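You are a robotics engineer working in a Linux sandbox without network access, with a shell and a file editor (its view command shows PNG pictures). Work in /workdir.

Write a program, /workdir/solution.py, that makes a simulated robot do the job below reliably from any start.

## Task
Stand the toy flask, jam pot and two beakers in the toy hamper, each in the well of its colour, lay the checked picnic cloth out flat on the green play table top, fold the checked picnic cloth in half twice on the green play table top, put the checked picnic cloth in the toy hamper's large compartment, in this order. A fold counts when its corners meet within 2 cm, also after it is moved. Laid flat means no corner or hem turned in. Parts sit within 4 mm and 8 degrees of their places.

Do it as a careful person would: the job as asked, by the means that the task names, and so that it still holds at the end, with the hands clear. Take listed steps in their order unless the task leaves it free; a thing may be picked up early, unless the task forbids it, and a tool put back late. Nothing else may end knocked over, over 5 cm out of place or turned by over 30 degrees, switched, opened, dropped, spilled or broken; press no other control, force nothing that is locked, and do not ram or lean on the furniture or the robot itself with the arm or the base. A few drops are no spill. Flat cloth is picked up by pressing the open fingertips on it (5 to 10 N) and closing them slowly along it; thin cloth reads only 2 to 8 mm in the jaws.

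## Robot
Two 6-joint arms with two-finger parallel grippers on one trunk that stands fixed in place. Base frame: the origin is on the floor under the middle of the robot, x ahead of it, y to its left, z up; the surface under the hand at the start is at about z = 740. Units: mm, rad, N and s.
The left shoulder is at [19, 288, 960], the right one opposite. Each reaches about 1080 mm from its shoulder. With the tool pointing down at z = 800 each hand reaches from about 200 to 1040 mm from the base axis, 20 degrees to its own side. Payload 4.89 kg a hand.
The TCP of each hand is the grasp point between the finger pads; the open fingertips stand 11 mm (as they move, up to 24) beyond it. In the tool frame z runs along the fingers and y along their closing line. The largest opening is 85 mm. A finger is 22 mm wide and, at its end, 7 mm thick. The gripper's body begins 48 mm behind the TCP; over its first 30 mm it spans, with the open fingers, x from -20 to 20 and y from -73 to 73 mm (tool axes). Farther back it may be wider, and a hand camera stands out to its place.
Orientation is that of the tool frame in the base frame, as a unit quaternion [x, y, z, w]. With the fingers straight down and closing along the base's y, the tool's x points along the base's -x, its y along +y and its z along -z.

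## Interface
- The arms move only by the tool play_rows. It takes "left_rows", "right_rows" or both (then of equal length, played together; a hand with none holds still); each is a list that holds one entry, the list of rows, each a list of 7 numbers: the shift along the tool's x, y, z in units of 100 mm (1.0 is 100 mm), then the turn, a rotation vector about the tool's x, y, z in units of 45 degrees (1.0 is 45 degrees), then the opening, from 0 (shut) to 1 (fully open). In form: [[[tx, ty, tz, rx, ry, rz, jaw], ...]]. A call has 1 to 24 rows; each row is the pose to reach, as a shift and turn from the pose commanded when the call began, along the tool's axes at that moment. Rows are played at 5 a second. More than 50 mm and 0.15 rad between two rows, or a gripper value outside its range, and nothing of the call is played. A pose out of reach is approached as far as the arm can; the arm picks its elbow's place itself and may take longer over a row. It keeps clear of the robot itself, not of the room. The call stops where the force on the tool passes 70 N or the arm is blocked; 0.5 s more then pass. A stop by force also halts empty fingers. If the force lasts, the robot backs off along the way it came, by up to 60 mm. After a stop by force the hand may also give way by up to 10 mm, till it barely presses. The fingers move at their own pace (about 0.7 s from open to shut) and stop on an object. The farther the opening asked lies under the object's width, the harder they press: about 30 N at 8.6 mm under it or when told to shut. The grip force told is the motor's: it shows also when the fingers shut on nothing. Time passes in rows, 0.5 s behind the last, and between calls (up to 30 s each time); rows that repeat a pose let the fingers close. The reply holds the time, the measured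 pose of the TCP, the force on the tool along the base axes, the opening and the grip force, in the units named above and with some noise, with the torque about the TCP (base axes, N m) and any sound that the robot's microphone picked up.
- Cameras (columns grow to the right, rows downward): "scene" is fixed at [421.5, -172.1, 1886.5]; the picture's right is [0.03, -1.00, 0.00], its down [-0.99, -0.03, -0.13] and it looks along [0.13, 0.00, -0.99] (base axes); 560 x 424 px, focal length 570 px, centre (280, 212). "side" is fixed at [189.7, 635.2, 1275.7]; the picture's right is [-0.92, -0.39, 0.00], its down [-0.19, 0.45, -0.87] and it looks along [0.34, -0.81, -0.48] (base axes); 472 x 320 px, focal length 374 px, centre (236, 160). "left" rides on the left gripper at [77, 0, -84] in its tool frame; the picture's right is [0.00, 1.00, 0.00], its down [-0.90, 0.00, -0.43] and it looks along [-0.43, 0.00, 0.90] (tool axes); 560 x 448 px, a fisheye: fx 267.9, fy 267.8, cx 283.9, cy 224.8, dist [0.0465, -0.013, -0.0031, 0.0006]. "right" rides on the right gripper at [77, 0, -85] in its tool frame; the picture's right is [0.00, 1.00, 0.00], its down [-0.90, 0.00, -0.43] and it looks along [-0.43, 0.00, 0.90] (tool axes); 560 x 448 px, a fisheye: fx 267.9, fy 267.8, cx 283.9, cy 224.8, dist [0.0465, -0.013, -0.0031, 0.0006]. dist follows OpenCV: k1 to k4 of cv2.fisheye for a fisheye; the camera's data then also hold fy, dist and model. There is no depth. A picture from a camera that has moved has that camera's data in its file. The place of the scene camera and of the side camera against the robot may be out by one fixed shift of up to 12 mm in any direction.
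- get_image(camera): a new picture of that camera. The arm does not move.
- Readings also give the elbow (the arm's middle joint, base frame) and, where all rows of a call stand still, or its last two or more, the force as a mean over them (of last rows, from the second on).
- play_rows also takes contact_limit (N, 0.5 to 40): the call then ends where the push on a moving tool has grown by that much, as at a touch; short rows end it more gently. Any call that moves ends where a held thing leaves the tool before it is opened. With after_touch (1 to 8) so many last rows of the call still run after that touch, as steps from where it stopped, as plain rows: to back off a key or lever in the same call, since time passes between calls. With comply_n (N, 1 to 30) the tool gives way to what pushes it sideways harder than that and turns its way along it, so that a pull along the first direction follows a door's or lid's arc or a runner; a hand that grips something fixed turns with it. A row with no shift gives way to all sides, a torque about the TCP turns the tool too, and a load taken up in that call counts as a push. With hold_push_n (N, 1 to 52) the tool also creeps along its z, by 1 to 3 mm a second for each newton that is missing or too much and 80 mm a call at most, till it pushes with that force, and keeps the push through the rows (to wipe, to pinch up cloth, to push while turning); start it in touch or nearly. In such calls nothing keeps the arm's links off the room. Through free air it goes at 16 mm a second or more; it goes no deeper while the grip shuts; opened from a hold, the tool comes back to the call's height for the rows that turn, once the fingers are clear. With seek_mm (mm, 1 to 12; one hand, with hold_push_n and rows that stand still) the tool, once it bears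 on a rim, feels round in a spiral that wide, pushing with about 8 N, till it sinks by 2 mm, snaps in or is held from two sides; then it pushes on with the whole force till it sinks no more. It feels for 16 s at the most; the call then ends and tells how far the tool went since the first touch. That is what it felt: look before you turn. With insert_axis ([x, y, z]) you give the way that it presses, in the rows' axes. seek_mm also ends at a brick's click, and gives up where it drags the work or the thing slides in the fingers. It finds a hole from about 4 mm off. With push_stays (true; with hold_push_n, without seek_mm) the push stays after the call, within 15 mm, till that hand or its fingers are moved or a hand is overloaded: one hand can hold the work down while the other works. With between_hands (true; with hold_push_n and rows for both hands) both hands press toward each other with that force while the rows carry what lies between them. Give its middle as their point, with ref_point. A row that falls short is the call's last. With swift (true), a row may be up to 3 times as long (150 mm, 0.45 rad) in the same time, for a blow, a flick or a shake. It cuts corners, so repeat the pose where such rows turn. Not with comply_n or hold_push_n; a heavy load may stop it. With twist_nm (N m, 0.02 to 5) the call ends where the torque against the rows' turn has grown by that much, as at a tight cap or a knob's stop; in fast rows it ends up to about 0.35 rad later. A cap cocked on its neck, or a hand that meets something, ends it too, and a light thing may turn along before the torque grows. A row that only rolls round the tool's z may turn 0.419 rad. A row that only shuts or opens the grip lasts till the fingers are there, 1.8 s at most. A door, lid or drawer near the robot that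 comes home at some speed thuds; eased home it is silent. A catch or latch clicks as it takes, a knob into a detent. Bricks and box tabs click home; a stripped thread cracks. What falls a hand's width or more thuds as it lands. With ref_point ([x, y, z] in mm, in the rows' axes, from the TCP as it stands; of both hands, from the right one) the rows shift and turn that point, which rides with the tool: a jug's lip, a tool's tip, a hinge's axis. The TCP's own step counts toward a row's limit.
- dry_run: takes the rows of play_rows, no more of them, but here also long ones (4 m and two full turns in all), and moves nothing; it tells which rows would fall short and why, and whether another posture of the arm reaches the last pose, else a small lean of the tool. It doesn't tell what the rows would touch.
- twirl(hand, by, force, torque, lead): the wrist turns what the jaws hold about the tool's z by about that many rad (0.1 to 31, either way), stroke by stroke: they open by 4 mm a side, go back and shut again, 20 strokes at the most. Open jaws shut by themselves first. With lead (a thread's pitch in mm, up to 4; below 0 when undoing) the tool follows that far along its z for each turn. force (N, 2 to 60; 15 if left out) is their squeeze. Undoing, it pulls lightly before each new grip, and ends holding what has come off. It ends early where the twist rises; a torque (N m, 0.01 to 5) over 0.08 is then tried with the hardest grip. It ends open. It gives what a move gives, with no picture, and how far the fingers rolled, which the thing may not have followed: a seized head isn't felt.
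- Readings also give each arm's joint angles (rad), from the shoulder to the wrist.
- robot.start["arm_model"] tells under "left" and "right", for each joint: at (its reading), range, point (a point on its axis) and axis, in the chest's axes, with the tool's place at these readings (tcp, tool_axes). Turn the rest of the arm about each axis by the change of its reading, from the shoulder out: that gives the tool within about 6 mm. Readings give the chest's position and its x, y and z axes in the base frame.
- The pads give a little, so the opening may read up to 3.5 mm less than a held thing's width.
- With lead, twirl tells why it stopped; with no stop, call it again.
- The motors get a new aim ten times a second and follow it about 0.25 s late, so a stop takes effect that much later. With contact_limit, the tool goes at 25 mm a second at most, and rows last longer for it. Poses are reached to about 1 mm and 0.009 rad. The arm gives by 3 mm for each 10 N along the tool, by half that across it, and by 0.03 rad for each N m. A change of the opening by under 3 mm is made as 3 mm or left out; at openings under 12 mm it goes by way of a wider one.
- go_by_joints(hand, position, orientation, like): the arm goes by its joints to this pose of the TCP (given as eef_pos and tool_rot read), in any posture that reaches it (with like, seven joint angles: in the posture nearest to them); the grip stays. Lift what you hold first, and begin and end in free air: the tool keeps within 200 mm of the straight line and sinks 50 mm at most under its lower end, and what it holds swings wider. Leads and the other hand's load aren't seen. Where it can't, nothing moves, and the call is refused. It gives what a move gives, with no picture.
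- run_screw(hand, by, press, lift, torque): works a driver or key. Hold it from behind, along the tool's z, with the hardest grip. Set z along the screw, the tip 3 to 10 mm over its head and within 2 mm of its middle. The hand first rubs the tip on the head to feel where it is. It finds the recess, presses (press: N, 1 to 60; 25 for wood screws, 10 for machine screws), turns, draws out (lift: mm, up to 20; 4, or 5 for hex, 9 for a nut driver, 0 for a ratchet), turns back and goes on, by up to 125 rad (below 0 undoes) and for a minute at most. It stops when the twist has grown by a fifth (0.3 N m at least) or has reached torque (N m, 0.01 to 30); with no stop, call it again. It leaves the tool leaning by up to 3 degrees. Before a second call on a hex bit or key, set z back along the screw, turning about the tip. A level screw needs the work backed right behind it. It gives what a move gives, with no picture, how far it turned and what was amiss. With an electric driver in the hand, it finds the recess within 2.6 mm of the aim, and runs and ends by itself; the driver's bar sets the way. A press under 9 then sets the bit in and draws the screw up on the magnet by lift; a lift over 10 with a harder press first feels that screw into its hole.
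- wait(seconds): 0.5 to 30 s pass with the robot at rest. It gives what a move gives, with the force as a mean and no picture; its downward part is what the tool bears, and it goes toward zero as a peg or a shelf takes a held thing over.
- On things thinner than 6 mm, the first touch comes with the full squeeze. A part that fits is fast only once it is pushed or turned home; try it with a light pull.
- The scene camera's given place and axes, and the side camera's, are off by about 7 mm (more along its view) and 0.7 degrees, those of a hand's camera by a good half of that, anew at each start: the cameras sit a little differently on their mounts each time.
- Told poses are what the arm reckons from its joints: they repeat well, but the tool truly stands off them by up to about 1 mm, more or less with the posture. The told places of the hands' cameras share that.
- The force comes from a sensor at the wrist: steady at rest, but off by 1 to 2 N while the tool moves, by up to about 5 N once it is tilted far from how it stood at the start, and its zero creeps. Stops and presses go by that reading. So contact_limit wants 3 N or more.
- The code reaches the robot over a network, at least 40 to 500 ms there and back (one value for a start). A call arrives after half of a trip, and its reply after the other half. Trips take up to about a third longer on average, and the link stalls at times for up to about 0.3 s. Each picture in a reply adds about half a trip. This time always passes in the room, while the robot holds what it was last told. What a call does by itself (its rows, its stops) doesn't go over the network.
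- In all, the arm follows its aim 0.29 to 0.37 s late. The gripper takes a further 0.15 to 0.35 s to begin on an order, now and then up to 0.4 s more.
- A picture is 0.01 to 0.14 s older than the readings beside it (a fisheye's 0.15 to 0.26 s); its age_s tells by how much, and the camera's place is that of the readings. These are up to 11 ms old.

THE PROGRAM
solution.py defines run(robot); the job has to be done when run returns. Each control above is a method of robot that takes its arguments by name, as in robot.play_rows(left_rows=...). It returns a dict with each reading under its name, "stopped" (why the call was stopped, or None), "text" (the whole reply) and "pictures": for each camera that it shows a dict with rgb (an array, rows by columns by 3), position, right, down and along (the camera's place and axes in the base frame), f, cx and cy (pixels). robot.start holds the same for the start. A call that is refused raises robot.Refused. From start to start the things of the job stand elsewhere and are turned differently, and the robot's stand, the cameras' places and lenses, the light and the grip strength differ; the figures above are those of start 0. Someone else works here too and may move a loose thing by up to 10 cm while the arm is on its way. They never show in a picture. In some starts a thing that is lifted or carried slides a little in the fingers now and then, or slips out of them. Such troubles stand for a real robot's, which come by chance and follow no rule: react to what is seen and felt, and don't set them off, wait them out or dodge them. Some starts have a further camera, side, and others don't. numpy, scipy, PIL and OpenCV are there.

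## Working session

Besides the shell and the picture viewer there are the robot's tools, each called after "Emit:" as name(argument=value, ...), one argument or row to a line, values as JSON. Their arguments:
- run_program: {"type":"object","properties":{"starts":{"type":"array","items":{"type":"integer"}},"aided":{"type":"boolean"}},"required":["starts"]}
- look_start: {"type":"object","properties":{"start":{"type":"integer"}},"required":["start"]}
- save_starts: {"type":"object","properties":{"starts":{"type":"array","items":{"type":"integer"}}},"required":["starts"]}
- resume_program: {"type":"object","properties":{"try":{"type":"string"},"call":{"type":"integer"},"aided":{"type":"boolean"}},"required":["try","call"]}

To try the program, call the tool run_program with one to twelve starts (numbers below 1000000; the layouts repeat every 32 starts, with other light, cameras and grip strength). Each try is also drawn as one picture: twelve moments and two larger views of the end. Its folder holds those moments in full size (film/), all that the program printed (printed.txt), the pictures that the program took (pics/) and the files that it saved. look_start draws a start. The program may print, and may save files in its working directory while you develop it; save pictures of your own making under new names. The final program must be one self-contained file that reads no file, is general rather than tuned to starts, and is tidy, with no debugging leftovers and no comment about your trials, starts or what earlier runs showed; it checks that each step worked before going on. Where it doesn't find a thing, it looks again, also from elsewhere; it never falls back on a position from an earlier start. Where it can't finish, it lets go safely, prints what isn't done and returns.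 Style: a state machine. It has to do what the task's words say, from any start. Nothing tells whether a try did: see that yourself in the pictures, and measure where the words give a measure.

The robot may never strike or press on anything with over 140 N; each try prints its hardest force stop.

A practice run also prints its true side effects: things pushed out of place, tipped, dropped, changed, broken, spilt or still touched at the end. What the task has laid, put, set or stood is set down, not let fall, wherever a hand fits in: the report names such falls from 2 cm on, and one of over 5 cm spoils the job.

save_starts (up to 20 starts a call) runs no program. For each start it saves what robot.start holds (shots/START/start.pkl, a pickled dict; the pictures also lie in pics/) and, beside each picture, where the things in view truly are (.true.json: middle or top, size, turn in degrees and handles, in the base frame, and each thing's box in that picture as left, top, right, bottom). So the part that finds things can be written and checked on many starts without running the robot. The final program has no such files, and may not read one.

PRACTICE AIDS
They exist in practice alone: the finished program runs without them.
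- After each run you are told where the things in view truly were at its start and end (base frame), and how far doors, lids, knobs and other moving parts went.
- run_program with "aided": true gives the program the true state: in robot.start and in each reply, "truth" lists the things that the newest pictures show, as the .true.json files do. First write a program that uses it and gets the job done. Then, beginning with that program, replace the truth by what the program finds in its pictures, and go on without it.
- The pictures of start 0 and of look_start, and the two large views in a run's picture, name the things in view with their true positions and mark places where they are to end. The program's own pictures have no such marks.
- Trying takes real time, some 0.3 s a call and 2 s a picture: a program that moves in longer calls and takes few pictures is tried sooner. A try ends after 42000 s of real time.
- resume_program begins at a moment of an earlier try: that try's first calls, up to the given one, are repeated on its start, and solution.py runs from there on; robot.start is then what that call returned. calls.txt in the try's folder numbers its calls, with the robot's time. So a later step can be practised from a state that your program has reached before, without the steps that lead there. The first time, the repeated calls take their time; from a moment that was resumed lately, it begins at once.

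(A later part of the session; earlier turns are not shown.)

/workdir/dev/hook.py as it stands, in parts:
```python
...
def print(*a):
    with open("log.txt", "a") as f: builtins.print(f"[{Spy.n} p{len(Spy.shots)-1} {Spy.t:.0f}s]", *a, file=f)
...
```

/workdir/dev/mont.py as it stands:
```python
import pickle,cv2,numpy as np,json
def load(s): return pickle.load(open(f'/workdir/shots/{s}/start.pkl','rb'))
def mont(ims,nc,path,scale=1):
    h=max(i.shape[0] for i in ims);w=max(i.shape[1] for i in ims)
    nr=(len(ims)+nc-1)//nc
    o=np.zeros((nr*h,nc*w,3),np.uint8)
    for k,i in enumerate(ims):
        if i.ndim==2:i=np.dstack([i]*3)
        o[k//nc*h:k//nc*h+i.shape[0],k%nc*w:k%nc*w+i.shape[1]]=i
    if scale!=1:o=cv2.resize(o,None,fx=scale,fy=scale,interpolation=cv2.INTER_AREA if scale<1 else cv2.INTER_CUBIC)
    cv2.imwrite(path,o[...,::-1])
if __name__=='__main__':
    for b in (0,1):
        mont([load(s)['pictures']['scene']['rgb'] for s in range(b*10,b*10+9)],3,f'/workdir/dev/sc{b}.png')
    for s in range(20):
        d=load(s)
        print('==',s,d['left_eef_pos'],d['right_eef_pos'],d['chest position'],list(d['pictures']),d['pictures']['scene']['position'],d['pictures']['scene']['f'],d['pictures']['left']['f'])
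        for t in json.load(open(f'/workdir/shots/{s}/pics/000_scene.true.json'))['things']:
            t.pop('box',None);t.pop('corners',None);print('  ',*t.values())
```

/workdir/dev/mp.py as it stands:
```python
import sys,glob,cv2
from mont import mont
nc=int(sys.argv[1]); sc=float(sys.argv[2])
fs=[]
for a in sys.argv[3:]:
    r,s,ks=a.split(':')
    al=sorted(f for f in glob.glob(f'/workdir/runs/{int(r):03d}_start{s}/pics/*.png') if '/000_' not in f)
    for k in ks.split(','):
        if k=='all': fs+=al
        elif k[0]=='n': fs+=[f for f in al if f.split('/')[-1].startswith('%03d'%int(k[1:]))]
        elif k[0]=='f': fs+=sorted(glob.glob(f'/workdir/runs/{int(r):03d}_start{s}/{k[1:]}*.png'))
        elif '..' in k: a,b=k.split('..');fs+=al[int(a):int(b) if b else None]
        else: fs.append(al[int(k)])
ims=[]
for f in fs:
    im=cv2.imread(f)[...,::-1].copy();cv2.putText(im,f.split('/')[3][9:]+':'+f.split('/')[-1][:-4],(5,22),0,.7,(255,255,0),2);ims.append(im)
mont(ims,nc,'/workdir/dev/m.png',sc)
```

Emit:
run_program(
  starts=[0,2,3,8,9,10,13,16,18,22,1,5],
  aided=true,
)

```text
start 0: the program ran to its end; ended at 287 s after 128 calls; force stops 0; side effects: none; picture: runs/007_start0/film.png
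truly, at the start (base frame, mm): toy flask middle [512.0, -102.0, 781.0], turned -81.0 degrees; toy beaker middle [659.0, -127.0, 765.0], turned -69.0 degrees; toy beaker middle [632.0, -62.0, 765.0], turned 62.0 degrees; toy jam pot middle [704.0, -64.0, 764.0], turned 19.0 degrees; checked picnic cloth middle [604.0, -351.0, 759.0], its own corners [[525.0, -363.0, 743.0], [530.0, -272.0, 741.0], [571.0, -286.0, 742.0], [663.0, -477.0, 743.0]], 23% lying open; green play table top top [675.0, -185.0, 740.0], turned 90.0 degrees; toy hamper's large compartment top [631.0, 83.0, 744.0], turned 90.0 degrees; toy hamper middle [600.0, 83.0, 755.0], turned -90.0 degrees
truly, at the end (base frame, mm): toy flask middle [500.0, 158.0, 785.0], turned -81.0 degrees; toy beaker middle [502.0, 110.0, 769.0], turned -69.0 degrees; toy beaker middle [503.0, 63.0, 769.0], turned 62.0 degrees; toy jam pot middle [503.0, 14.0, 768.0], turned 87.0 degrees; checked picnic cloth middle [633.0, 76.0, 759.0], its own corners [[622.0, 81.0, 747.0], [681.0, 157.0, 762.0], [673.0, 109.0, 758.0], [532.0, 51.0, 782.0]], 25% lying open; green play table top top [675.0, -185.0, 740.0], turned 90.0 degrees; toy hamper's large compartment top [631.0, 89.0, 744.0], turned 91.0 degrees; toy hamper middle [599.0, 89.0, 755.0], turned -89.0 degrees

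start 2: the program ran to its end; ended at 294 s after 111 calls; force stops 0; side effects: none; picture: runs/007_start2/film.png
truly, at the start (base frame, mm): toy flask middle [683.0, -126.0, 781.0], turned 132.0 degrees; toy beaker middle [592.0, -89.0, 765.0], turned 163.0 degrees; toy beaker middle [381.0, -66.0, 765.0], turned 7.0 degrees; toy jam pot middle [479.0, -95.0, 764.0], turned 16.0 degrees; checked picnic cloth middle [496.0, -244.0, 761.0], its own corners [[431.0, -256.0, 741.0], [406.0, -186.0, 741.0], [459.0, -204.0, 774.0], [534.0, -340.0, 741.0]], 20% lying open; green play table top top [575.0, -185.0, 740.0], turned 90.0 degrees; toy hamper's large compartment top [531.0, 83.0, 744.0], turned 90.0 degrees; toy hamper middle [500.0, 83.0, 755.0], turned -90.0 degrees
truly, at the end (base frame, mm): toy flask middle [404.0, 160.0, 785.0], turned 130.0 degrees; toy beaker middle [403.0, 112.0, 769.0], turned 165.0 degrees; toy beaker middle [403.0, 64.0, 769.0], turned 8.0 degrees; toy jam pot middle [402.0, 17.0, 768.0], turned 12.0 degrees; checked picnic cloth middle [390.0, -256.0, 747.0], its own corners [[521.0, -401.0, 741.0], [417.0, -306.0, 742.0], [341.0, -66.0, 757.0], [409.0, -309.0, 740.0]], 33% lying open; green play table top top [575.0, -185.0, 740.0], turned 90.0 degrees; toy hamper's large compartment top [532.0, 87.0, 744.0], turned 89.0 degrees; toy hamper middle [500.0, 87.0, 755.0], turned -91.0 degrees

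start 3: the program ran to its end; ended at 308 s after 119 calls; force stops 0; side effects: none; picture: runs/007_start3/film.png
truly, at the start (base frame, mm): toy flask middle [626.0, -174.0, 781.0], turned 164.0 degrees; toy beaker middle [710.0, -153.0, 765.0], turned -79.0 degrees; toy beaker middle [575.0, -113.0, 765.0], turned -176.0 degrees; toy jam pot middle [821.0, -181.0, 764.0], turned 168.0 degrees; checked picnic cloth middle [565.0, -357.0, 761.0], its own corners [[498.0, -358.0, 741.0], [512.0, -273.0, 741.0], [529.0, -314.0, 751.0], [642.0, -467.0, 759.0]], 22% lying open; green play table top top [725.0, -235.0, 740.0], turned 90.0 degrees; toy hamper's large compartment top [681.0, 33.0, 744.0], turned 90.0 degrees; toy hamper middle [650.0, 33.0, 755.0], turned -90.0 degrees
truly, at the end (base frame, mm): toy flask middle [556.0, 107.0, 785.0], turned 171.0 degrees; toy beaker middle [555.0, 58.0, 769.0], turned -86.0 degrees; toy beaker middle [554.0, 10.0, 769.0], turned -177.0 degrees; toy jam pot middle [554.0, -37.0, 768.0], turned 172.0 degrees; checked picnic cloth middle [612.0, -254.0, 745.0], its own corners [[524.0, -388.0, 760.0], [521.0, -141.0, 760.0], [768.0, -120.0, 741.0], [667.0, -331.0, 742.0]], 68% lying open; green play table top top [725.0, -235.0, 740.0], turned 90.0 degrees; toy hamper's large compartment top [684.0, 33.0, 744.0], turned 89.0 degrees; toy hamper middle [652.0, 33.0, 755.0], turned -91.0 degrees

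start 8: the program ran to its end; ended at 240 s after 102 calls; force stops 0; side effects: none; picture: runs/007_start8/film.png
truly, at the start (base frame, mm): toy flask middle [542.0, -133.0, 781.0], turned 133.0 degrees; toy beaker middle [696.0, -130.0, 765.0], turned -95.0 degrees; toy beaker middle [792.0, -92.0, 765.0], turned -42.0 degrees; toy jam pot middle [466.0, -136.0, 764.0], turned -172.0 degrees; checked picnic cloth middle [669.0, -260.0, 764.0], its own corners [[584.0, -264.0, 741.0], [601.0, -171.0, 741.0], [624.0, -217.0, 782.0], [763.0, -369.0, 743.0]], 22% lying open; green play table top top [675.0, -185.0, 740.0], turned 90.0 degrees; toy hamper's large compartment top [631.0, 83.0, 744.0], turned 90.0 degrees; toy hamper middle [600.0, 83.0, 755.0], turned -90.0 degrees
truly, at the end (base frame, mm): toy flask middle [500.0, 154.0, 785.0], turned -169.0 degrees; toy beaker middle [501.0, 106.0, 769.0], turned -92.0 degrees; toy beaker middle [503.0, 58.0, 769.0], turned -43.0 degrees; toy jam pot middle [503.0, 10.0, 768.0], turned -174.0 degrees; checked picnic cloth middle [552.0, -183.0, 745.0], its own corners [[542.0, -113.0, 741.0], [613.0, -17.0, 740.0], [727.0, -265.0, 741.0], [455.0, -357.0, 753.0]], 75% lying open; green play table top top [675.0, -185.0, 740.0], turned 90.0 degrees; toy hamper's large compartment top [630.0, 84.0, 744.0], turned 91.0 degrees; toy hamper middle [599.0, 83.0, 755.0], turned -89.0 degrees
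CRASH

start 9: the program ran to its end; ended at 255 s after 105 calls; force stops 0; side effects: none; picture: runs/007_start9/film.png
truly, at the start (base frame, mm): toy flask middle [670.0, -88.0, 781.0], turned -102.0 degrees; toy beaker middle [586.0, -127.0, 765.0], turned -43.0 degrees; toy beaker middle [732.0, -94.0, 765.0], turned -129.0 degrees; toy jam pot middle [867.0, -138.0, 764.0], turned 53.0 degrees; checked picnic cloth middle [725.0, -345.0, 762.0], its own corners [[641.0, -361.0, 741.0], [627.0, -273.0, 741.0], [698.0, -295.0, 741.0], [808.0, -406.0, 741.0]], 25% lying open; green play table top top [775.0, -185.0, 740.0], turned 90.0 degrees; toy hamper's large compartment top [731.0, 83.0, 744.0], turned 90.0 degrees; toy hamper middle [700.0, 83.0, 755.0], turned -90.0 degrees
truly, at the end (base frame, mm): toy flask middle [603.0, 154.0, 785.0], turned -24.0 degrees; toy beaker middle [593.0, -197.0, 765.0], turned -42.0 degrees; toy beaker middle [603.0, 59.0, 769.0], turned -131.0 degrees; toy jam pot middle [603.0, 11.0, 768.0], turned 51.0 degrees; checked picnic cloth middle [734.0, -359.0, 751.0], its own corners [[639.0, -366.0, 741.0], [606.0, -268.0, 741.0], [729.0, -294.0, 748.0], [822.0, -432.0, 741.0]], 35% lying open; green play table top top [775.0, -185.0, 740.0], turned 90.0 degrees; toy hamper's large compartment top [732.0, 83.0, 744.0], turned 90.0 degrees; toy hamper middle [700.0, 83.0, 755.0], turned -90.0 degrees

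start 10: the program ran to its end; ended at 309 s after 115 calls; force stops 0; side effects: none; picture: runs/007_start10/film.png
truly, at the start (base frame, mm): toy flask middle [479.0, -129.0, 781.0], turned -72.0 degrees; toy beaker middle [543.0, -78.0, 765.0], turned -31.0 degrees; toy beaker middle [727.0, -165.0, 765.0], turned -70.0 degrees; toy jam pot middle [664.0, -66.0, 764.0], turned 123.0 degrees; checked picnic cloth middle [554.0, -325.0, 758.0], its own corners [[493.0, -358.0, 741.0], [471.0, -271.0, 741.0], [522.0, -300.0, 750.0], [606.0, -428.0, 741.0]], 22% lying open; green play table top top [675.0, -185.0, 740.0], turned 90.0 degrees; toy hamper's large compartment top [631.0, 83.0, 744.0], turned 90.0 degrees; toy hamper middle [600.0, 83.0, 755.0], turned -90.0 degrees
truly, at the end (base frame, mm): toy flask middle [502.0, 155.0, 785.0], turned -62.0 degrees; toy beaker middle [502.0, 108.0, 769.0], turned -32.0 degrees; toy beaker middle [503.0, 60.0, 769.0], turned -71.0 degrees; toy jam pot middle [504.0, 12.0, 768.0], turned 123.0 degrees; checked picnic cloth middle [606.0, -215.0, 744.0], its own corners [[447.0, -342.0, 748.0], [492.0, -58.0, 741.0], [764.0, -90.0, 742.0], [713.0, -374.0, 741.0]], 88% lying open; green play table top top [675.0, -185.0, 740.0], turned 90.0 degrees; toy hamper's large compartment top [631.0, 85.0, 744.0], turned 90.0 degrees; toy hamper middle [600.0, 85.0, 755.0], turned -90.0 degrees

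start 13: the program ran to its end; ended at 287 s after 112 calls; force stops 0; side effects: none; picture: runs/007_start13/film.png
truly, at the start (base frame, mm): toy flask middle [576.0, -135.0, 781.0], turned 146.0 degrees; toy beaker middle [612.0, -68.0, 765.0], turned -116.0 degrees; toy beaker middle [809.0, -51.0, 765.0], turned -81.0 degrees; toy jam pot middle [680.0, -76.0, 764.0], turned 76.0 degrees; checked picnic cloth middle [658.0, -323.0, 761.0], its own corners [[590.0, -344.0, 741.0], [587.0, -255.0, 741.0], [625.0, -281.0, 742.0], [689.0, -424.0, 741.0]], 21% lying open; green play table top top [675.0, -185.0, 740.0], turned 90.0 degrees; toy hamper's large compartment top [631.0, 83.0, 744.0], turned 90.0 degrees; toy hamper middle [600.0, 83.0, 755.0], turned -90.0 degrees
truly, at the end (base frame, mm): toy flask middle [498.0, 153.0, 785.0], turned 152.0 degrees; toy beaker middle [493.0, 97.0, 775.0], turned -156.0 degrees; toy beaker middle [501.0, 56.0, 769.0], turned -87.0 degrees; toy jam pot middle [643.0, -116.0, 764.0], turned 78.0 degrees; checked picnic cloth middle [640.0, -348.0, 749.0], its own corners [[726.0, -349.0, 753.0], [656.0, -299.0, 741.0], [710.0, -352.0, 774.0], [464.0, -381.0, 751.0]], 37% lying open; green play table top top [675.0, -185.0, 740.0], turned 90.0 degrees; toy hamper's large compartment top [628.0, 82.0, 744.0], turned 91.0 degrees; toy hamper middle [597.0, 82.0, 755.0], turned -89.0 degrees

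start 16: the program ran to its end; ended at 260 s after 108 calls; force stops 0; side effects: none; picture: runs/007_start16/film.png
truly, at the start (base frame, mm): toy flask middle [713.0, -103.0, 781.0], turned -72.0 degrees; toy beaker middle [567.0, -72.0, 765.0], turned 79.0 degrees; toy beaker middle [788.0, -72.0, 765.0], turned 84.0 degrees; toy jam pot middle [626.0, -75.0, 764.0], turned 60.0 degrees; checked picnic cloth middle [577.0, -288.0, 760.0], its own corners [[510.0, -315.0, 741.0], [488.0, -227.0, 741.0], [527.0, -230.0, 741.0], [663.0, -340.0, 741.0]], 21% lying open; green play table top top [725.0, -185.0, 740.0], turned 90.0 degrees; toy hamper's large compartment top [681.0, 83.0, 744.0], turned 90.0 degrees; toy hamper middle [650.0, 83.0, 755.0], turned -90.0 degrees
truly, at the end (base frame, mm): toy flask middle [759.0, -78.0, 756.0], turned 158.0 degrees; toy beaker middle [553.0, 106.0, 769.0], turned 83.0 degrees; toy beaker middle [553.0, 59.0, 769.0], turned 87.0 degrees; toy jam pot middle [554.0, 14.0, 771.0], turned 141.0 degrees; checked picnic cloth middle [589.0, -212.0, 746.0], its own corners [[718.0, -220.0, 741.0], [517.0, -34.0, 757.0], [730.0, -208.0, 741.0], [549.0, -355.0, 741.0]], 45% lying open; green play table top top [725.0, -185.0, 740.0], turned 90.0 degrees; toy hamper's large compartment top [682.0, 83.0, 744.0], turned 90.0 degrees; toy hamper middle [650.0, 83.0, 755.0], turned -90.0 degrees

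start 18: the program ran to its end; ended at 297 s after 121 calls; force stops 0; side effects: none; picture: runs/007_start18/film.png
truly, at the start (base frame, mm): toy flask middle [619.0, -87.0, 781.0], turned -47.0 degrees; toy beaker middle [499.0, -112.0, 765.0], turned 159.0 degrees; toy beaker middle [717.0, -128.0, 765.0], turned 77.0 degrees; toy jam pot middle [683.0, -67.0, 764.0], turned -64.0 degrees; checked picnic cloth middle [559.0, -325.0, 759.0], its own corners [[483.0, -365.0, 742.0], [459.0, -271.0, 741.0], [493.0, -283.0, 742.0], [683.0, -393.0, 745.0]], 24% lying open; green play table top top [675.0, -185.0, 740.0], turned 90.0 degrees; toy hamper's large compartment top [631.0, 83.0, 744.0], turned 90.0 degrees; toy hamper middle [600.0, 83.0, 755.0], turned -90.0 degrees
truly, at the end (base frame, mm): toy flask middle [502.0, 154.0, 785.0], turned 9.0 degrees; toy beaker middle [502.0, 106.0, 769.0], turned 159.0 degrees; toy beaker middle [502.0, 59.0, 769.0], turned 76.0 degrees; toy jam pot middle [503.0, 12.0, 768.0], turned -65.0 degrees; checked picnic cloth middle [628.0, -358.0, 749.0], its own corners [[461.0, -385.0, 753.0], [685.0, -280.0, 741.0], [696.0, -440.0, 754.0], [697.0, -339.0, 743.0]], 37% lying open; green play table top top [675.0, -185.0, 740.0], turned 90.0 degrees; toy hamper's large compartment top [631.0, 83.0, 744.0], turned 90.0 degrees; toy hamper middle [600.0, 83.0, 755.0], turned -90.0 degrees

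start 22: the program ran to its end; ended at 112 s after 56 calls; force stops 0; side effects: none; picture: runs/007_start22/film.png
truly, at the start (base frame, mm): toy flask middle [649.0, -198.0, 781.0], turned -172.0 degrees; toy beaker middle [621.0, -115.0, 765.0], turned -60.0 degrees; toy beaker middle [377.0, -98.0, 765.0], turned -35.0 degrees; toy jam pot middle [554.0, -82.0, 764.0], turned -162.0 degrees; checked picnic cloth middle [485.0, -326.0, 761.0], its own corners [[405.0, -324.0, 741.0], [436.0, -223.0, 741.0], [462.0, -257.0, 745.0], [566.0, -424.0, 747.0]], 22% lying open; green play table top top [575.0, -185.0, 740.0], turned 90.0 degrees; toy hamper's large compartment top [531.0, 83.0, 744.0], turned 90.0 degrees; toy hamper middle [500.0, 83.0, 755.0], turned -90.0 degrees
truly, at the end (base frame, mm): toy flask middle [402.0, 154.0, 785.0], turned -174.0 degrees; toy beaker middle [403.0, 107.0, 769.0], turned -64.0 degrees; toy beaker middle [403.0, 58.0, 769.0], turned -37.0 degrees; toy jam pot middle [403.0, 10.0, 768.0], turned 173.0 degrees; checked picnic cloth middle [491.0, -353.0, 761.0], its own corners [[410.0, -376.0, 741.0], [400.0, -302.0, 741.0], [508.0, -287.0, 741.0], [582.0, -433.0, 741.0]], 23% lying open; green play table top top [575.0, -185.0, 740.0], turned 90.0 degrees; toy hamper's large compartment top [531.0, 83.0, 744.0], turned 90.0 degrees; toy hamper middle [500.0, 83.0, 755.0], turned -90.0 degrees
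CRASH

start 1: the program ran to its end; ended at 345 s after 108 calls; force stops 1, the hardest at 98 N; side effects: none; picture: runs/007_start1/film.png
truly, at the start (base frame, mm): toy flask middle [726.0, -188.0, 781.0], turned -13.0 degrees; toy beaker middle [792.0, -191.0, 765.0], turned -81.0 degrees; toy beaker middle [918.0, -211.0, 765.0], turned 153.0 degrees; toy jam pot middle [839.0, -129.0, 764.0], turned 139.0 degrees; checked picnic cloth middle [797.0, -394.0, 759.0], its own corners [[714.0, -389.0, 741.0], [720.0, -306.0, 741.0], [773.0, -361.0, 777.0], [864.0, -497.0, 741.0]], 26% lying open; green play table top top [825.0, -235.0, 740.0], turned 90.0 degrees; toy hamper's large compartment top [781.0, 33.0, 744.0], turned 90.0 degrees; toy hamper middle [750.0, 33.0, 755.0], turned -90.0 degrees
truly, at the end (base frame, mm): toy flask middle [659.0, 115.0, 785.0], turned 52.0 degrees; toy beaker middle [658.0, 66.0, 769.0], turned -91.0 degrees; toy beaker middle [658.0, 18.0, 769.0], turned 158.0 degrees; toy jam pot middle [658.0, -30.0, 768.0], turned 137.0 degrees; checked picnic cloth middle [656.0, -249.0, 746.0], its own corners [[833.0, -221.0, 741.0], [603.0, -82.0, 761.0], [679.0, -316.0, 760.0], [610.0, -319.0, 744.0]], 58% lying open; green play table top top [825.0, -235.0, 740.0], turned 90.0 degrees; toy hamper's large compartment top [787.0, 41.0, 744.0], turned 89.0 degrees; toy hamper middle [755.0, 41.0, 755.0], turned -91.0 degrees
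CRASH

start 5: the program ran to its end; ended at 279 s after 107 calls; force stops 0; side effects: none; picture: runs/007_start5/film.png
truly, at the start (base frame, mm): toy flask middle [610.0, -220.0, 781.0], turned 97.0 degrees; toy beaker middle [679.0, -183.0, 765.0], turned -143.0 degrees; toy beaker middle [774.0, -210.0, 765.0], turned -156.0 degrees; toy jam pot middle [841.0, -168.0, 764.0], turned -29.0 degrees; checked picnic cloth middle [818.0, -364.0, 762.0], its own corners [[751.0, -401.0, 741.0], [728.0, -313.0, 741.0], [784.0, -341.0, 744.0], [866.0, -443.0, 741.0]], 21% lying open; green play table top top [825.0, -285.0, 740.0], turned 90.0 degrees; toy hamper's large compartment top [782.0, -17.0, 744.0], turned 90.0 degrees; toy hamper middle [750.0, -17.0, 755.0], turned -90.0 degrees
truly, at the end (base frame, mm): toy flask middle [654.0, 54.0, 785.0], turned 118.0 degrees; toy beaker middle [654.0, 6.0, 769.0], turned -144.0 degrees; toy beaker middle [654.0, -41.0, 769.0], turned -158.0 degrees; toy jam pot middle [654.0, -90.0, 768.0], turned -7.0 degrees; checked picnic cloth middle [665.0, -312.0, 745.0], its own corners [[798.0, -296.0, 741.0], [597.0, -140.0, 743.0], [779.0, -319.0, 742.0], [640.0, -518.0, 751.0]], 47% lying open; green play table top top [825.0, -285.0, 740.0], turned 90.0 degrees; toy hamper's large compartment top [782.0, -17.0, 744.0], turned 90.0 degrees; toy hamper middle [750.0, -17.0, 755.0], turned -90.0 degrees
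```

```bash
cd /workdir/runs; cut -c1-210 007_start0/log.txt; grep -A8 CRASH 007_start{8,22,1}/log.txt | grep -v "^007_start[0-9]*/log.txt-    " | cut -c1-200 | grep -v File
```

```text
[6 p2 11s] cal 12 [-2.1 -3.7 -2.1] [-0.3 -0.2  0.2] [599.2  82.7] -0.13 rms 0.08
[16 p6 25s] flask lean 0.0 31.4 17.7 set True [-0.1 -0.1 -0.4] [0.  0.2 0.9]
[25 p9 41s] jam pot lean 0.0 33.7 17.4 set True [-0.2  0.2 -0.2] [0.1 0.6 0.4]
[34 p12 55s] yellow beaker lean 0.0 34.4 16.7 set True [ 0.3  0.3 -0.4] [1.  0.1 0.6]
[43 p15 68s] pink beaker lean 0.0 34.0 17.0 set True [0.5 0.1 0. ] [0.4 0.6 1.9]
[48 p17 77s] S0 525,-363,3 530,-272,1 571,-286,2 663,-477,3 open 0.23 top 59 area 20218
[48 p17 77s]   corners [(1, 89, 6, 7), (3, 61, -1, 4), (None, 100, 0, 5), (None, 129, 3, 1), (0, 125, 0, 0), (None, 126, 6, 0), (None, 154, 3, 5), (None, 134, 3, 1)]
[48 p17 77s]  spread [ 654.  -480.3] [ 527.8 -371.1] swing -0.9 yaw/lean [[-0.7, 0.3], [-0.7, 0.0]]
[50 p17 93s]  pinched [(0.0, 24.1, 4.8, 7.0), (1.9, 3.1, 0.9, 5.3)]
[56 p20 102s] S1 527,-365,1 531,-266,1 578,-279,1 667,-480,6 open 0.24 top 56 area 20650
[56 p20 102s]   corners [(3, 65, 0, 7), (1, 91, 6, 7), (None, 89, 4, 4), (None, 140, 2, 5), (None, 119, 0, 1), (None, 119, 2, 5), (0, 140, 0, 3)]
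[56 p20 102s]  spread [ 667.4 -482.7] [ 529.3 -369.1] swing -0.9 yaw/lean [[-0.7, 0.3], [-0.7, 0.0]]
[58 p20 115s]  pinched [(1.5, 30.0, 6.3, 6.1), (1.9, 2.1, 0.7, 7.4)]
[61 p20 127s]  span 148 -> 302 True [-1.1 -1.3 -0.2] [-0.6  1.5  0.8] 1.5 1.9
[62 p21 127s]  taut 793,-83,240 824,-31,149 822,-271,118 803,-355,328 open 0.13 top 349
[68 p23 140s] S2 542,-63,3 634,-18,1 690,-253,1 460,-325,1 open 0.67 top 23 area 60532
[68 p23 140s]   corners [(2, 81, 6, 7), (3, 85, -1, -3), (1, 109, 4, 7), (None, 97, 3, 5), (None, 99, 8, 5)]
[68 p23 140s]  spread [ 691.7 -254.2] [ 455.1 -326.6] swing 1.3 yaw/lean [[4.2, 0.1], [0.3, 0.0]]
[70 p23 153s]  pinched [(1.5, 0.6, 2.3, 7.4), (0.0, 30.4, 1.3, 9.2)]
[76 p26 162s] S3 542,-65,4 634,-18,1 687,-257,1 459,-329,1 open 0.68 top 22 area 60640
[76 p26 162s]   corners [(None, 132, -3, 0), (None, 76, 0, -3), (1, 110, 4, 7), (2, 97, 6, 7), (None, 92, 7, 7), (3, 117, -1, 0)]
[76 p26 162s]  spread [631.  -14.4] [ 687.7 -257.2] swing -0.2 yaw/lean [[-4.5, 0.5], [-4.5, 0.2]]
[79 p26 177s]  pinched [(1.9, 29.1, 5.5, 6.5), (3.3, 4.2, 1.9, 5.6)]
[81 p26 184s]  span 229 -> 266 True [-1.  -1.7 -0.2] [0.  1.5 0.2] 1.9 1.9
[82 p27 184s]  taut 822,-75,64 805,-76,327 804,-350,328 811,-357,64 open 0.08 top 350
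[88 p29 198s] S4 729,-67,6 455,-77,15 449,-351,15 728,-358,1 open 0.96 top 15 area 84384
[88 p29 198s]   corners [(0, 82, 6, 6), (3, 79, 4, 7), (2, 97, 7, 6), (1, 118, 7, -5), (None, 145, -5, 7)]
[88 p29 198s]  spread [730.2 -66. ] [ 727.3 -361.9] swing 0.0 yaw/lean [[4.7, 0.0], [1.6, 0.0]]
[90 p29 206s]  pinched [(1.5, 29.9, 6.3, 6.6), (0.0, 24.5, 0.7, 6.1)]
[96 p32 215s] S5 736,-70,8 465,-82,15 460,-357,14 736,-360,1 open 0.97 top 15 area 84681
[96 p32 215s] FLAT [290. 271. 275. 276.]
[96 p32 215s] variant 0 6 30 0
[98 p32 224s]  pinched [(1.5, 29.5, 1.6, 5.9), (1.5, 29.6, 1.0, 26.1)]
[99 p33 224s]  held 719,-65,8 473,-91,13 456,-354,15 725,-354,1 open 0.89 top 15
[101 p34 228s]  over 730,-65,1 723,-76,24 707,-345,19 725,-354,1 open 0.42 top 24
[106 p36 236s] fold1 730,-63,5 701,-79,21 714,-349,14 727,-351,1 open 0.45 top 21 area 38801
[106 p36 236s] ERR1 [[-29.0, -16.0], [-13.0, 2.0]]
[108 p36 248s]  pinched [(4.8, 4.2, 1.5, 5.1)]
[109 p37 248s]  held 725,-74,5 697,-90,21 699,-353,26 712,-361,8 open 0.43 top 26
[111 p38 252s]  over 726,-74,1 692,-84,12 698,-131,3 723,-170,13 open 0.24 top 32
[116 p40 258s] fold2 726,-74,1 692,-82,14 698,-131,3 727,-173,9 open 0.24 top 31 area 21185
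[116 p40 258s] ERR2 [[0.0, 0.0], [-34.0, -8.0], [-28.0, -57.0], [1.0, -99.0]]
[118 p40 272s]  pinched [(4.8, 6.6, 4.2, 6.3)]
[121 p42 277s]  carried 638,69,42 551,32,256 565,2,228 535,-41,96 open 0.12 top 281
[123 p43 281s]  in 622,81,7 670,151,20 673,109,16 531,51,42 open 0.24 top 50
[128 p45 287s] end 622,81,7 681,157,22 673,109,18 532,51,42 open 0.25 top 50
[128 p45 287s] ERR3 [[0.0, 0.0], [59.0, 76.0], [51.0, 28.0], [-90.0, -30.0]]
[128 p45 287s] real 2015
007_start8/log.txt:[102 p34 240s] CRASH  in hands}, {h: s.air(h, at(arms.tip(h) + away, 860), arms.rot(h)) for h in hands}, step=25)
007_start8/log.txt-<run_path>.Trouble: the right hand fell short of its pose
007_start8/log.txt-
--
007_start22/log.txt:[56 p18 112s] CRASH h in hands}, {h: s.air(h, at(arms.tip(h) + away, 860), arms.rot(h)) for h in hands}, step=25)
007_start22/log.txt-<run_path>.Trouble: the left hand fell short of its pose
007_start22/log.txt-
--
007_start1/log.txt:[108 p33 344s] CRASH h in hands}, {h: s.air(h, at(arms.tip(h) + away, 860), arms.rot(h)) for h in hands}, step=25)
007_start1/log.txt-<run_path>.Trouble: the left hand fell short of its pose
007_start1/log.txt-
```

```bash
cd /workdir/dev; python3 mp.py 4 0.85 7:0:21,22,23,27,28,29,32,33,35,36,37,40
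```

```text
(no output)
```

View /workdir/dev/m.png

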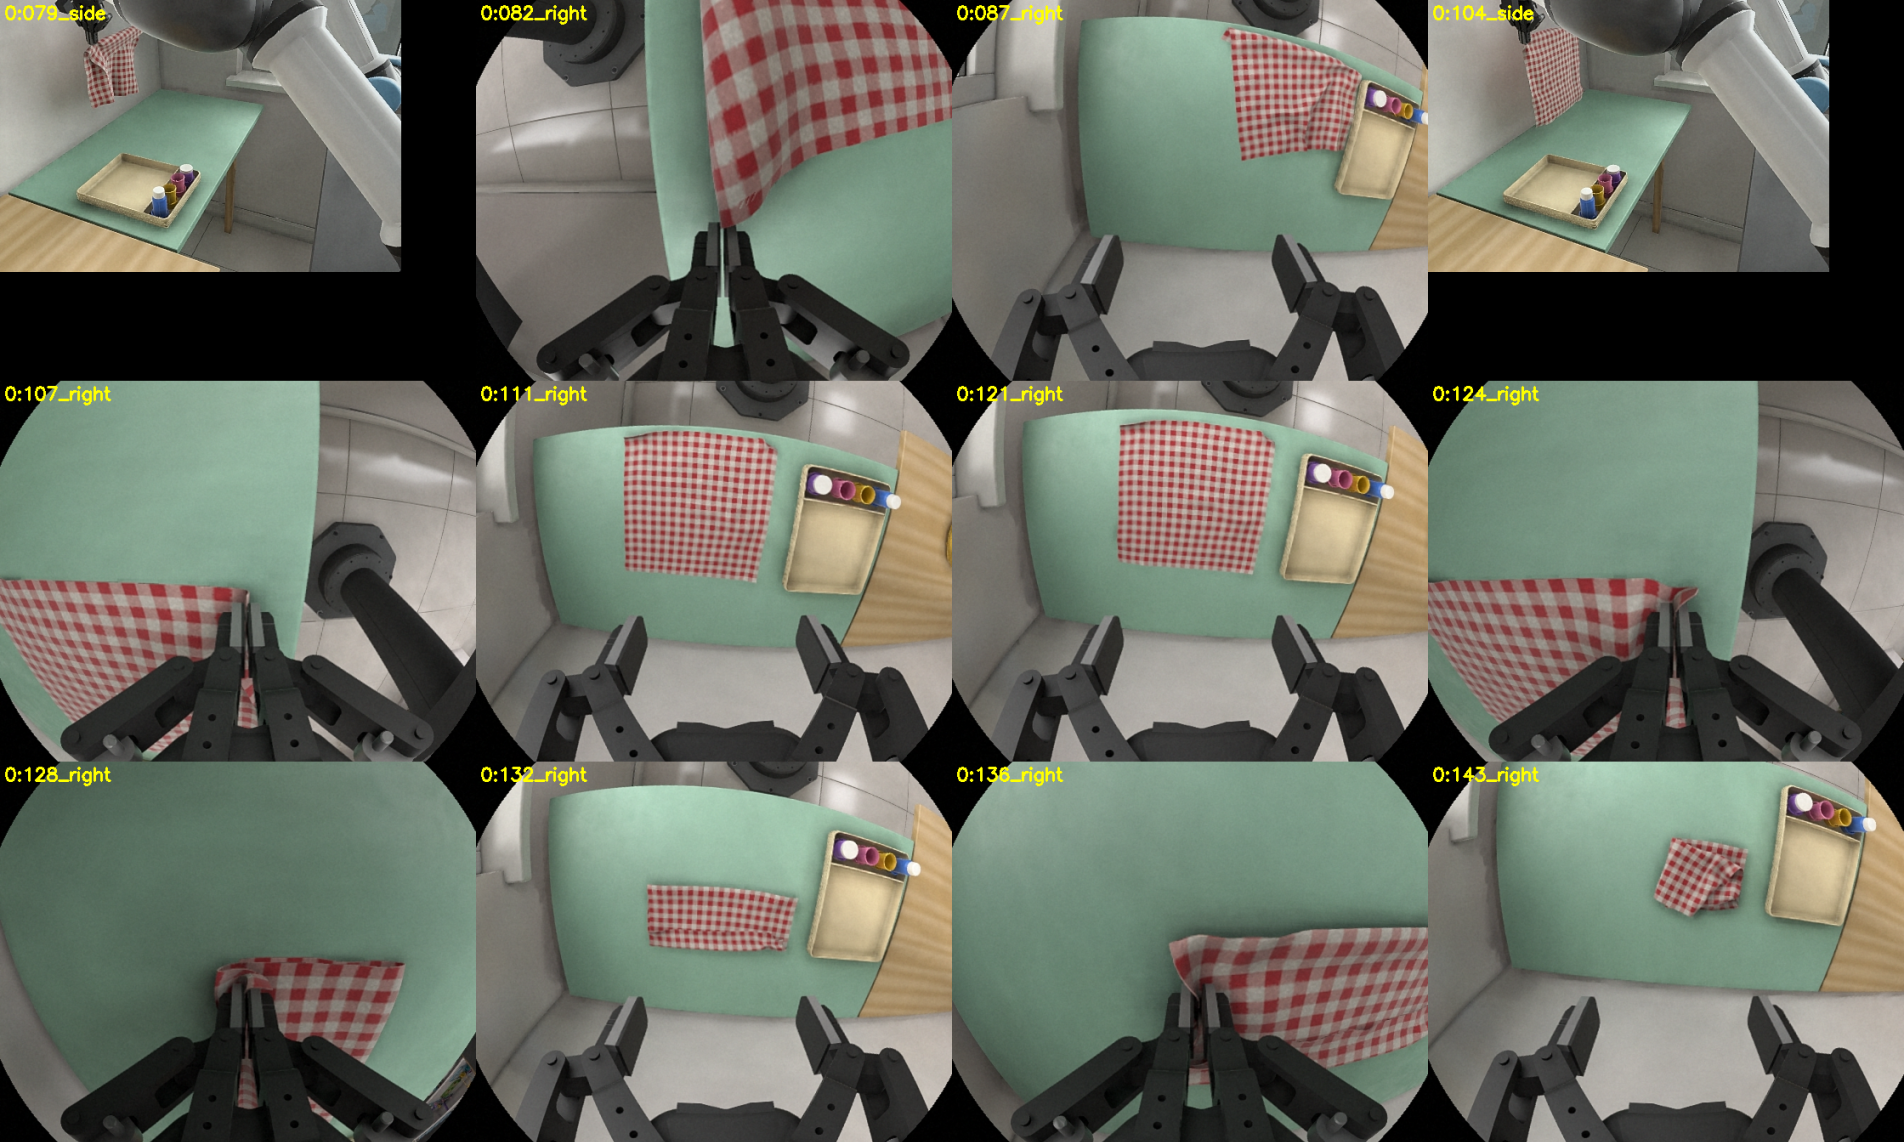

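```bash
cd /workdir/runs; cat > ../dev/sum.py <<'EOF'
import sys,re,glob
for d in sorted(glob.glob(f'/workdir/runs/{int(sys.argv[1]):03d}_start*'),key=lambda d:int(d.split('start')[1])):
    o=[]
    for l in open(d+'/log.txt'):
        m=re.match(r'\[(\d+) p(\d+) (\d+)s\] +(.*)',l)
        if not m: continue
        t=m[4]
        if re.match(r'S\d',t): o.append(f'| p{m[2]}:'+re.search(r'open (\S+)',t)[1])
        elif t.startswith('pinched'): o.append('w'+','.join(re.findall(r'\((\S+?),',t)))
        elif t.startswith('span'): o.append(''.join(t.split()[1:5]).replace('True','').replace('False','!'))
        elif t.startswith('hung'): o.append('kite')
        elif t.startswith('no plan'): o.append('np')
        elif t.startswith('!'): o.append(t[:130].replace('out of reach, approached as far as','OOR'))
        elif t.startswith(('seek','moved')): o.append(t[:40])
    print(d.split('start')[1],*o)
EOF
python3 ../dev/sum.py 7
```

```text
0 | p17:0.23 w0.0,1.9 | p20:0.24 w1.5,1.9 148->302 | p23:0.67 w1.5,0.0 | p26:0.68 w1.9,3.3 229->266 | p29:0.96 w1.5,0.0 | p32:0.97 w1.5,1.5 w4.8 w4.8
1 ! ['the right tool went since the first touch: [5.3, -2.9, -0.9]'] seek [ 5.9 -1.5  3.5] [-0.2  6.8  7.3] ! ['the right tool went since the first touch: [4.5, -0.2, -4.5]'] seek [ 4.7 -1.4 -4.6] [-2.4  1.3  6.7] ! ['the right tool went since the first touch: [0.5, -5.0, -2.9]'] seek [ 1.6 -4.9 13.3] [2.7 0.5 8.3] | p17:0.26 w1.2,0.0 | p20:0.26 w1.5,1.2 216->340! | p23:0.27 w2.1,1.2 213->340! | p26:0.34 ! ['stops so far: 1, the hardest at 98 N', 'stopped in row 12 (left hand): the force on the tool passed its limit at 98 N (the rea ! ['stops so far: 1, the hardest at 98 N'] ! ['stops so far: 1, the hardest at 98 N'] ! ['stops so far: 1, the hardest at 98 N'] ! ['stops so far: 1, the hardest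 at 98 N'] | p28:0.35 ! ['stops so far: 1, the hardest at 98 N'] ! ['stops so far: 1, the hardest at 98 N'] ! ['stops so far: 1, the hardest at 98 N'] w2.1,2.7 ! ['stops so far: 1, the hardest at 98 N'] ! ['stops so far: 1, the hardest at 98 N'] ! ['stops so far: 1, the hardest at 98 N'] 281->277 ! ['stops so far: 1, the hardest at 98 N'] ! ['stops so far: 1, the hardest at 98 N'] ! ['stops so far: 1, the hardest at 98 N'] ! ['stops so far: 1, the hardest at 98 N'] ! ['stops so far: 1, the hardest at 98 N'] | p32:0.58 ! ['stops so far: 1, the hardest at 98 N'] ! ['stops so far: 1, the hardest at 98 N'] ! ['stops so far: 1, the hardest at 98 N'] ! ['stops so far: 1, the hardest at 98 N']
2 | p17:0.2 w0.0 | p18:0.21 w0.4 | p19:0.21 w1.6 kite | p21:0.3 w2.0,1.2 156->339! | p24:0.38 w0.8,0.8 | p27:0.39 w2.0,1.6 249->339! | p30:0.38 np w1.2,2.8 271->262
3 ! ['the right tool went since the first touch: [-4.0, 4.9, -1.6]'] seek [-4.1  4.4 -1. ] [-5.  -4.8  7.9] ! ['the right tool went since the first touch: [0.8, -3.2, -7.1]', 'stopped in row 4 (right hand): it sank and bears again, or is  | p17:0.22 w2.1,1.6 ! ['the right forearm leant on something, up to 84 N', 'hardest press of base, trunk or arm so far: 41 N', 'stops so far: 1', 'sto ! ['hardest press of base, trunk or arm so far: 41 N', 'stops so far: 1'] ! ['hardest press of base, trunk or arm so far: 41 N', 'stops so far: 1'] ! ['hardest press of base, trunk or arm so far: 41 N', 'stops so far: 1'] ! ['hardest press of base, trunk or arm so far: 41 N', 'stops so far: 1'] | p19:0.24 ! ['hardest press of base, trunk or arm so far: 41 N', 'stops so far: 1'] ! ['hardest press of base, trunk or arm so far: 41 N', 'stops so far: 1'] ! ['hardest press of base, trunk or arm so far: 41 N', 'stops so far: 1'] w0.0,1.6 ! ['hardest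 press of base, trunk or arm so far: 41 N', 'stops so far: 1'] ! ['hardest press of base, trunk or arm so far: 41 N', 'stops so far: 1'] ! ['hardest press of base, trunk or arm so far: 41 N', 'stops so far: 1'] | p22:0.25 ! ['hardest press of base, trunk or arm so far: 41 N', 'stops so far: 1'] ! ['hardest press of base, trunk or arm so far: 41 N', 'stops so far: 1'] ! ['hardest press of base, trunk or arm so far: 41 N', 'stops so far: 1'] w0.0,1.6 ! ['hardest press of base, trunk or arm so far: 41 N', 'stops so far: 1'] ! ['hardest press of base, trunk or arm so far: 41 N', 'stops so far: 1'] ! ['hardest press of base, trunk or arm so far: 41 N', 'stops so far: 1'] | p25:0.25 ! ['hardest press of base, trunk or arm so far: 41 N', 'stops so far: 1'] ! ['hardest press of base, trunk or arm so far: 41 N', 'stops so far: 1'] ! ['hardest press of base, trunk or arm so far: 41 N', 'stops so far: 1'] w1.6,2.3 ! ['the right forearm leant on something, up to 69 N', 'hardest press of base, trunk or arm so far: 41 N', 'stops so far: 2', 'sto ! ['hardest press of base, trunk or arm so far: 41 N', 'stops so far: 2'] ! ['hardest press of base, trunk or arm so far: 41 N', 'stops so far: 2'] ! ['hardest press of base, trunk or arm so far: 41 N', 'stops so far: 2'] ! ['hardest press of base, trunk or arm so far: 41 N', 'stops so far: 2'] | p27:0.32 ! ['hardest press of base, trunk or arm so far: 41 N', 'stops so far: 2'] ! ['hardest press of base, trunk or arm so far: 41 N', 'stops so far: 2'] w1.2,1.6 ! ['hardest press of base, trunk or arm so far: 41 N', 'stops so far: 2', 'stopped in row 14 (left hand): the held thing left the  ! ['hardest press of base, trunk or arm so far: 41 N', 'stops so far: 2'] ! ['hardest press of base, trunk or arm so far: 41 N', 'stops so far: 2'] ! ['hardest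 press of base, trunk or arm so far: 41 N', 'stops so far: 2'] ! ['hardest press of base, trunk or arm so far: 41 N', 'stops so far: 2'] | p29:0.25 np np ! ['hardest press of base, trunk or arm so far: 41 N', 'stops so far: 2'] ! ['hardest press of base, trunk or arm so far: 41 N', 'stops so far: 2'] w2.1,2.1 ! ['hardest press of base, trunk or arm so far: 41 N', 'stops so far: 2'] ! ['hardest press of base, trunk or arm so far: 41 N', 'stops so far: 2'] 203->326 ! ['hardest press of base, trunk or arm so far: 41 N', 'stops so far: 2'] ! ['hardest press of base, trunk or arm so far: 41 N', 'stops so far: 2'] ! ['hardest press of base, trunk or arm so far: 41 N', 'stops so far: 2'] ! ['hardest press of base, trunk or arm so far: 41 N', 'stops so far: 2'] ! ['hardest press of base, trunk or arm so far: 41 N', 'stops so far: 2'] | p33:0.55 ! ['hardest press of base, trunk or arm so far: 41 N', 'stops so far: 2'] ! ['hardest press of base, trunk or arm so far: 41 N', 'stops so far: 2'] w1.6,2.1 ! ['hardest press of base, trunk or arm so far: 41 N', 'stops so far: 2'] ! ['hardest press of base, trunk or arm so far: 41 N', 'stops so far: 2'] 233->237 ! ['hardest press of base, trunk or arm so far: 41 N', 'stops so far: 2'] ! ['hardest press of base, trunk or arm so far: 41 N', 'stops so far: 2'] ! ['hardest press of base, trunk or arm so far: 41 N', 'stops so far: 2']
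5 | p17:0.21 w2.1 kite | p19:0.39 w7.6,0.0 | p22:0.38 w4.0,0.0 | p25:0.38 w2.1,0.0 | p28:0.37 w2.7,2.3 | p30:0.37 w2.3 kite | p32:0.4 w2.1,2.1 269->322
8 ! ['the right tool went since the first touch: [-5.8, 0.6, -1.7]'] seek [-5.5  0.7 -2.5] [ 2.6 -7.6 10.2] ! ['the right tool went since the first touch: [-1.7, 0.3, -14.5]', 'stopped in row 4 (right hand): it sank and bears again, or is ! ['the right tool went since the first touch: [-3.1, -1.4, -17.1]', 'stopped in row 4 (right hand): it sank and bears again, or i ! ['the right tool went since the first touch: [-1.8, -0.5, -15.9]', 'stopped in row 4 (right hand): it sank and bears again, or i | p17:0.22 w2.0,0.0 | p20:0.25 w2.8,1.5 195->290 | p24:0.69 w0.0,8.0 | p27:0.71 w0.0,1.5 | p30:0.73 w0.0,3.6 | p33:0.75 ! ['left hand OOR the arm can: row 18 (row 18: the arm would meet the other arm; sh', 'right hand o ! ['left hand OOR the arm can: row 2 (row 2: the arm would meet the other arm; shor']
9 | p17:0.25 w0.0,1.8 | p20:0.29 w0.0,2.4 | p23:0.31 w1.8,1.8 229->339! | p26:0.32 w1.8,0.7 | p29:0.33 w0.7,2.1 | p32:0.33 w0.7,2.1 | p35:0.34 w1.8,0.3
10 | p17:0.22 w2.1 kite | p19:0.47 w3.6 kite | p21:0.49 w2.5,2.1 255->303 | p25:0.28 w2.9,3.2 179->225 | p28:0.32 w3.2,2.1 229->244 | p31:0.86 w1.5,0.8 | p34:0.88 w3.6,0.0
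13 ! ['the right tool went since the first touch: [-3.9, -3.2, -3.3]'] seek [-3.6 -2.9 -2.9] [ 1.8 -4.6  8.6] ! ['the right tool went since the first touch: [0.2, 5.1, -6.0]'] seek [-0.6  5.7  8.6] [-2.6  0.5  7.6] ! ['the right tool went since the first touch: [-3.7, -0.5, -19.8]', 'stopped in row 4 (right hand): it sank and bears again, or i | p17:0.21 w4.0 kite | p19:0.43 w2.3,11.1 255->283 | p22:0.83 w0.0,1.3 | p25:0.85 w0.0,3.6 | p28:0.87 w0.0,2.7 | p31:0.87 w0.0,3.6 | p34:0.88 w1.7,3.1 271->340!
16 ! ['stopped in row 6 (right hand): the held thing left the tool; the commanded pose is now the measured one'] moved pink beaker [ 5. -3.  0.] | p17:0.21 w8.1,0.0 | p20:0.22 w4.1,0.0 | p23:0.22 w2.3,0.0 | p26:0.23 w0.0,9.3 | p29:0.23 w2.9,4.1 207->341! | p32:0.45 w8.4,0.0 | p35:0.46 w8.7,0.0
18 | p17:0.24 w2.1,1.8 ! ['the right forearm leant on something, up to 34 N', 'stops so far: 1', 'stopped in row 12 (right hand): the arm was blocked; th ! ['stops so far: 1'] ! ['stops so far: 1'] ! ['stops so far: 1'] ! ['stops so far: 1'] | p19:0.42 ! ['stops so far: 1'] ! ['stops so far: 1'] w2.1,2.8 ! ['stops so far: 1'] ! ['stops so far: 1'] 207->258 ! ['stops so far: 1'] ! ['stops so far: 1'] ! ['stops so far: 1'] ! ['stops so far: 1'] | p22:0.76 ! ['stops so far: 1'] ! ['stops so far: 1'] w1.0,2.8 ! ['stops so far: 1'] ! ['stops so far: 1'] 251->262 ! ['stops so far: 1'] ! ['stops so far: 1'] ! ['stops so far: 1'] ! ['stops so far: 1'] | p25:0.77 ! ['stops so far: 1'] ! ['stops so far: 1'] w2.4,3.1 ! ['stops so far: 1'] ! ['stops so far: 1'] 255->266 ! ['stops so far: 1'] ! ['stops so far: 1'] ! ['stops so far: 1'] ! ['stops so far: 1'] | p28:0.8 ! ['stops so far: 1'] ! ['stops so far: 1'] w2.1,2.4 ! ['stops so far: 1'] ! ['stops so far: 1'] 267->280 ! ['stops so far: 1'] ! ['stops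 so far: 1'] ! ['stops so far: 1'] ! ['stops so far: 1'] | p31:0.88 ! ['stops so far: 1'] ! ['stops so far: 1'] ! ['stops so far: 1'] w2.8,1.8 ! ['the right forearm leant on something, up to 29 N', 'stops so far: 2', 'stopped in row 11 (right hand): the arm was blocked; th ! ['stops so far: 2'] ! ['stops so far: 2'] ! ['the right forearm leant on something, up to 4 N', 'stops so far: 2'] ! ['stops so far: 2'] | p33:0.89 ! ['stops so far: 2'] ! ['stops so far: 2'] w1.0,2.1 ! ['stops so far: 2'] ! ['stops so far: 2'] 269->340! ! ['stops so far: 2'] ! ['stops so far: 2'] ! ['stops so far: 2']
22 | p17:0.22 w1.7,2.0 ! ['right hand OOR the arm can: row 16 (row 16: the arm would meet the other arm; s'] ! ['left hand OOR the arm can: row 1 (row 1: the arm would meet the other arm; shor']
```

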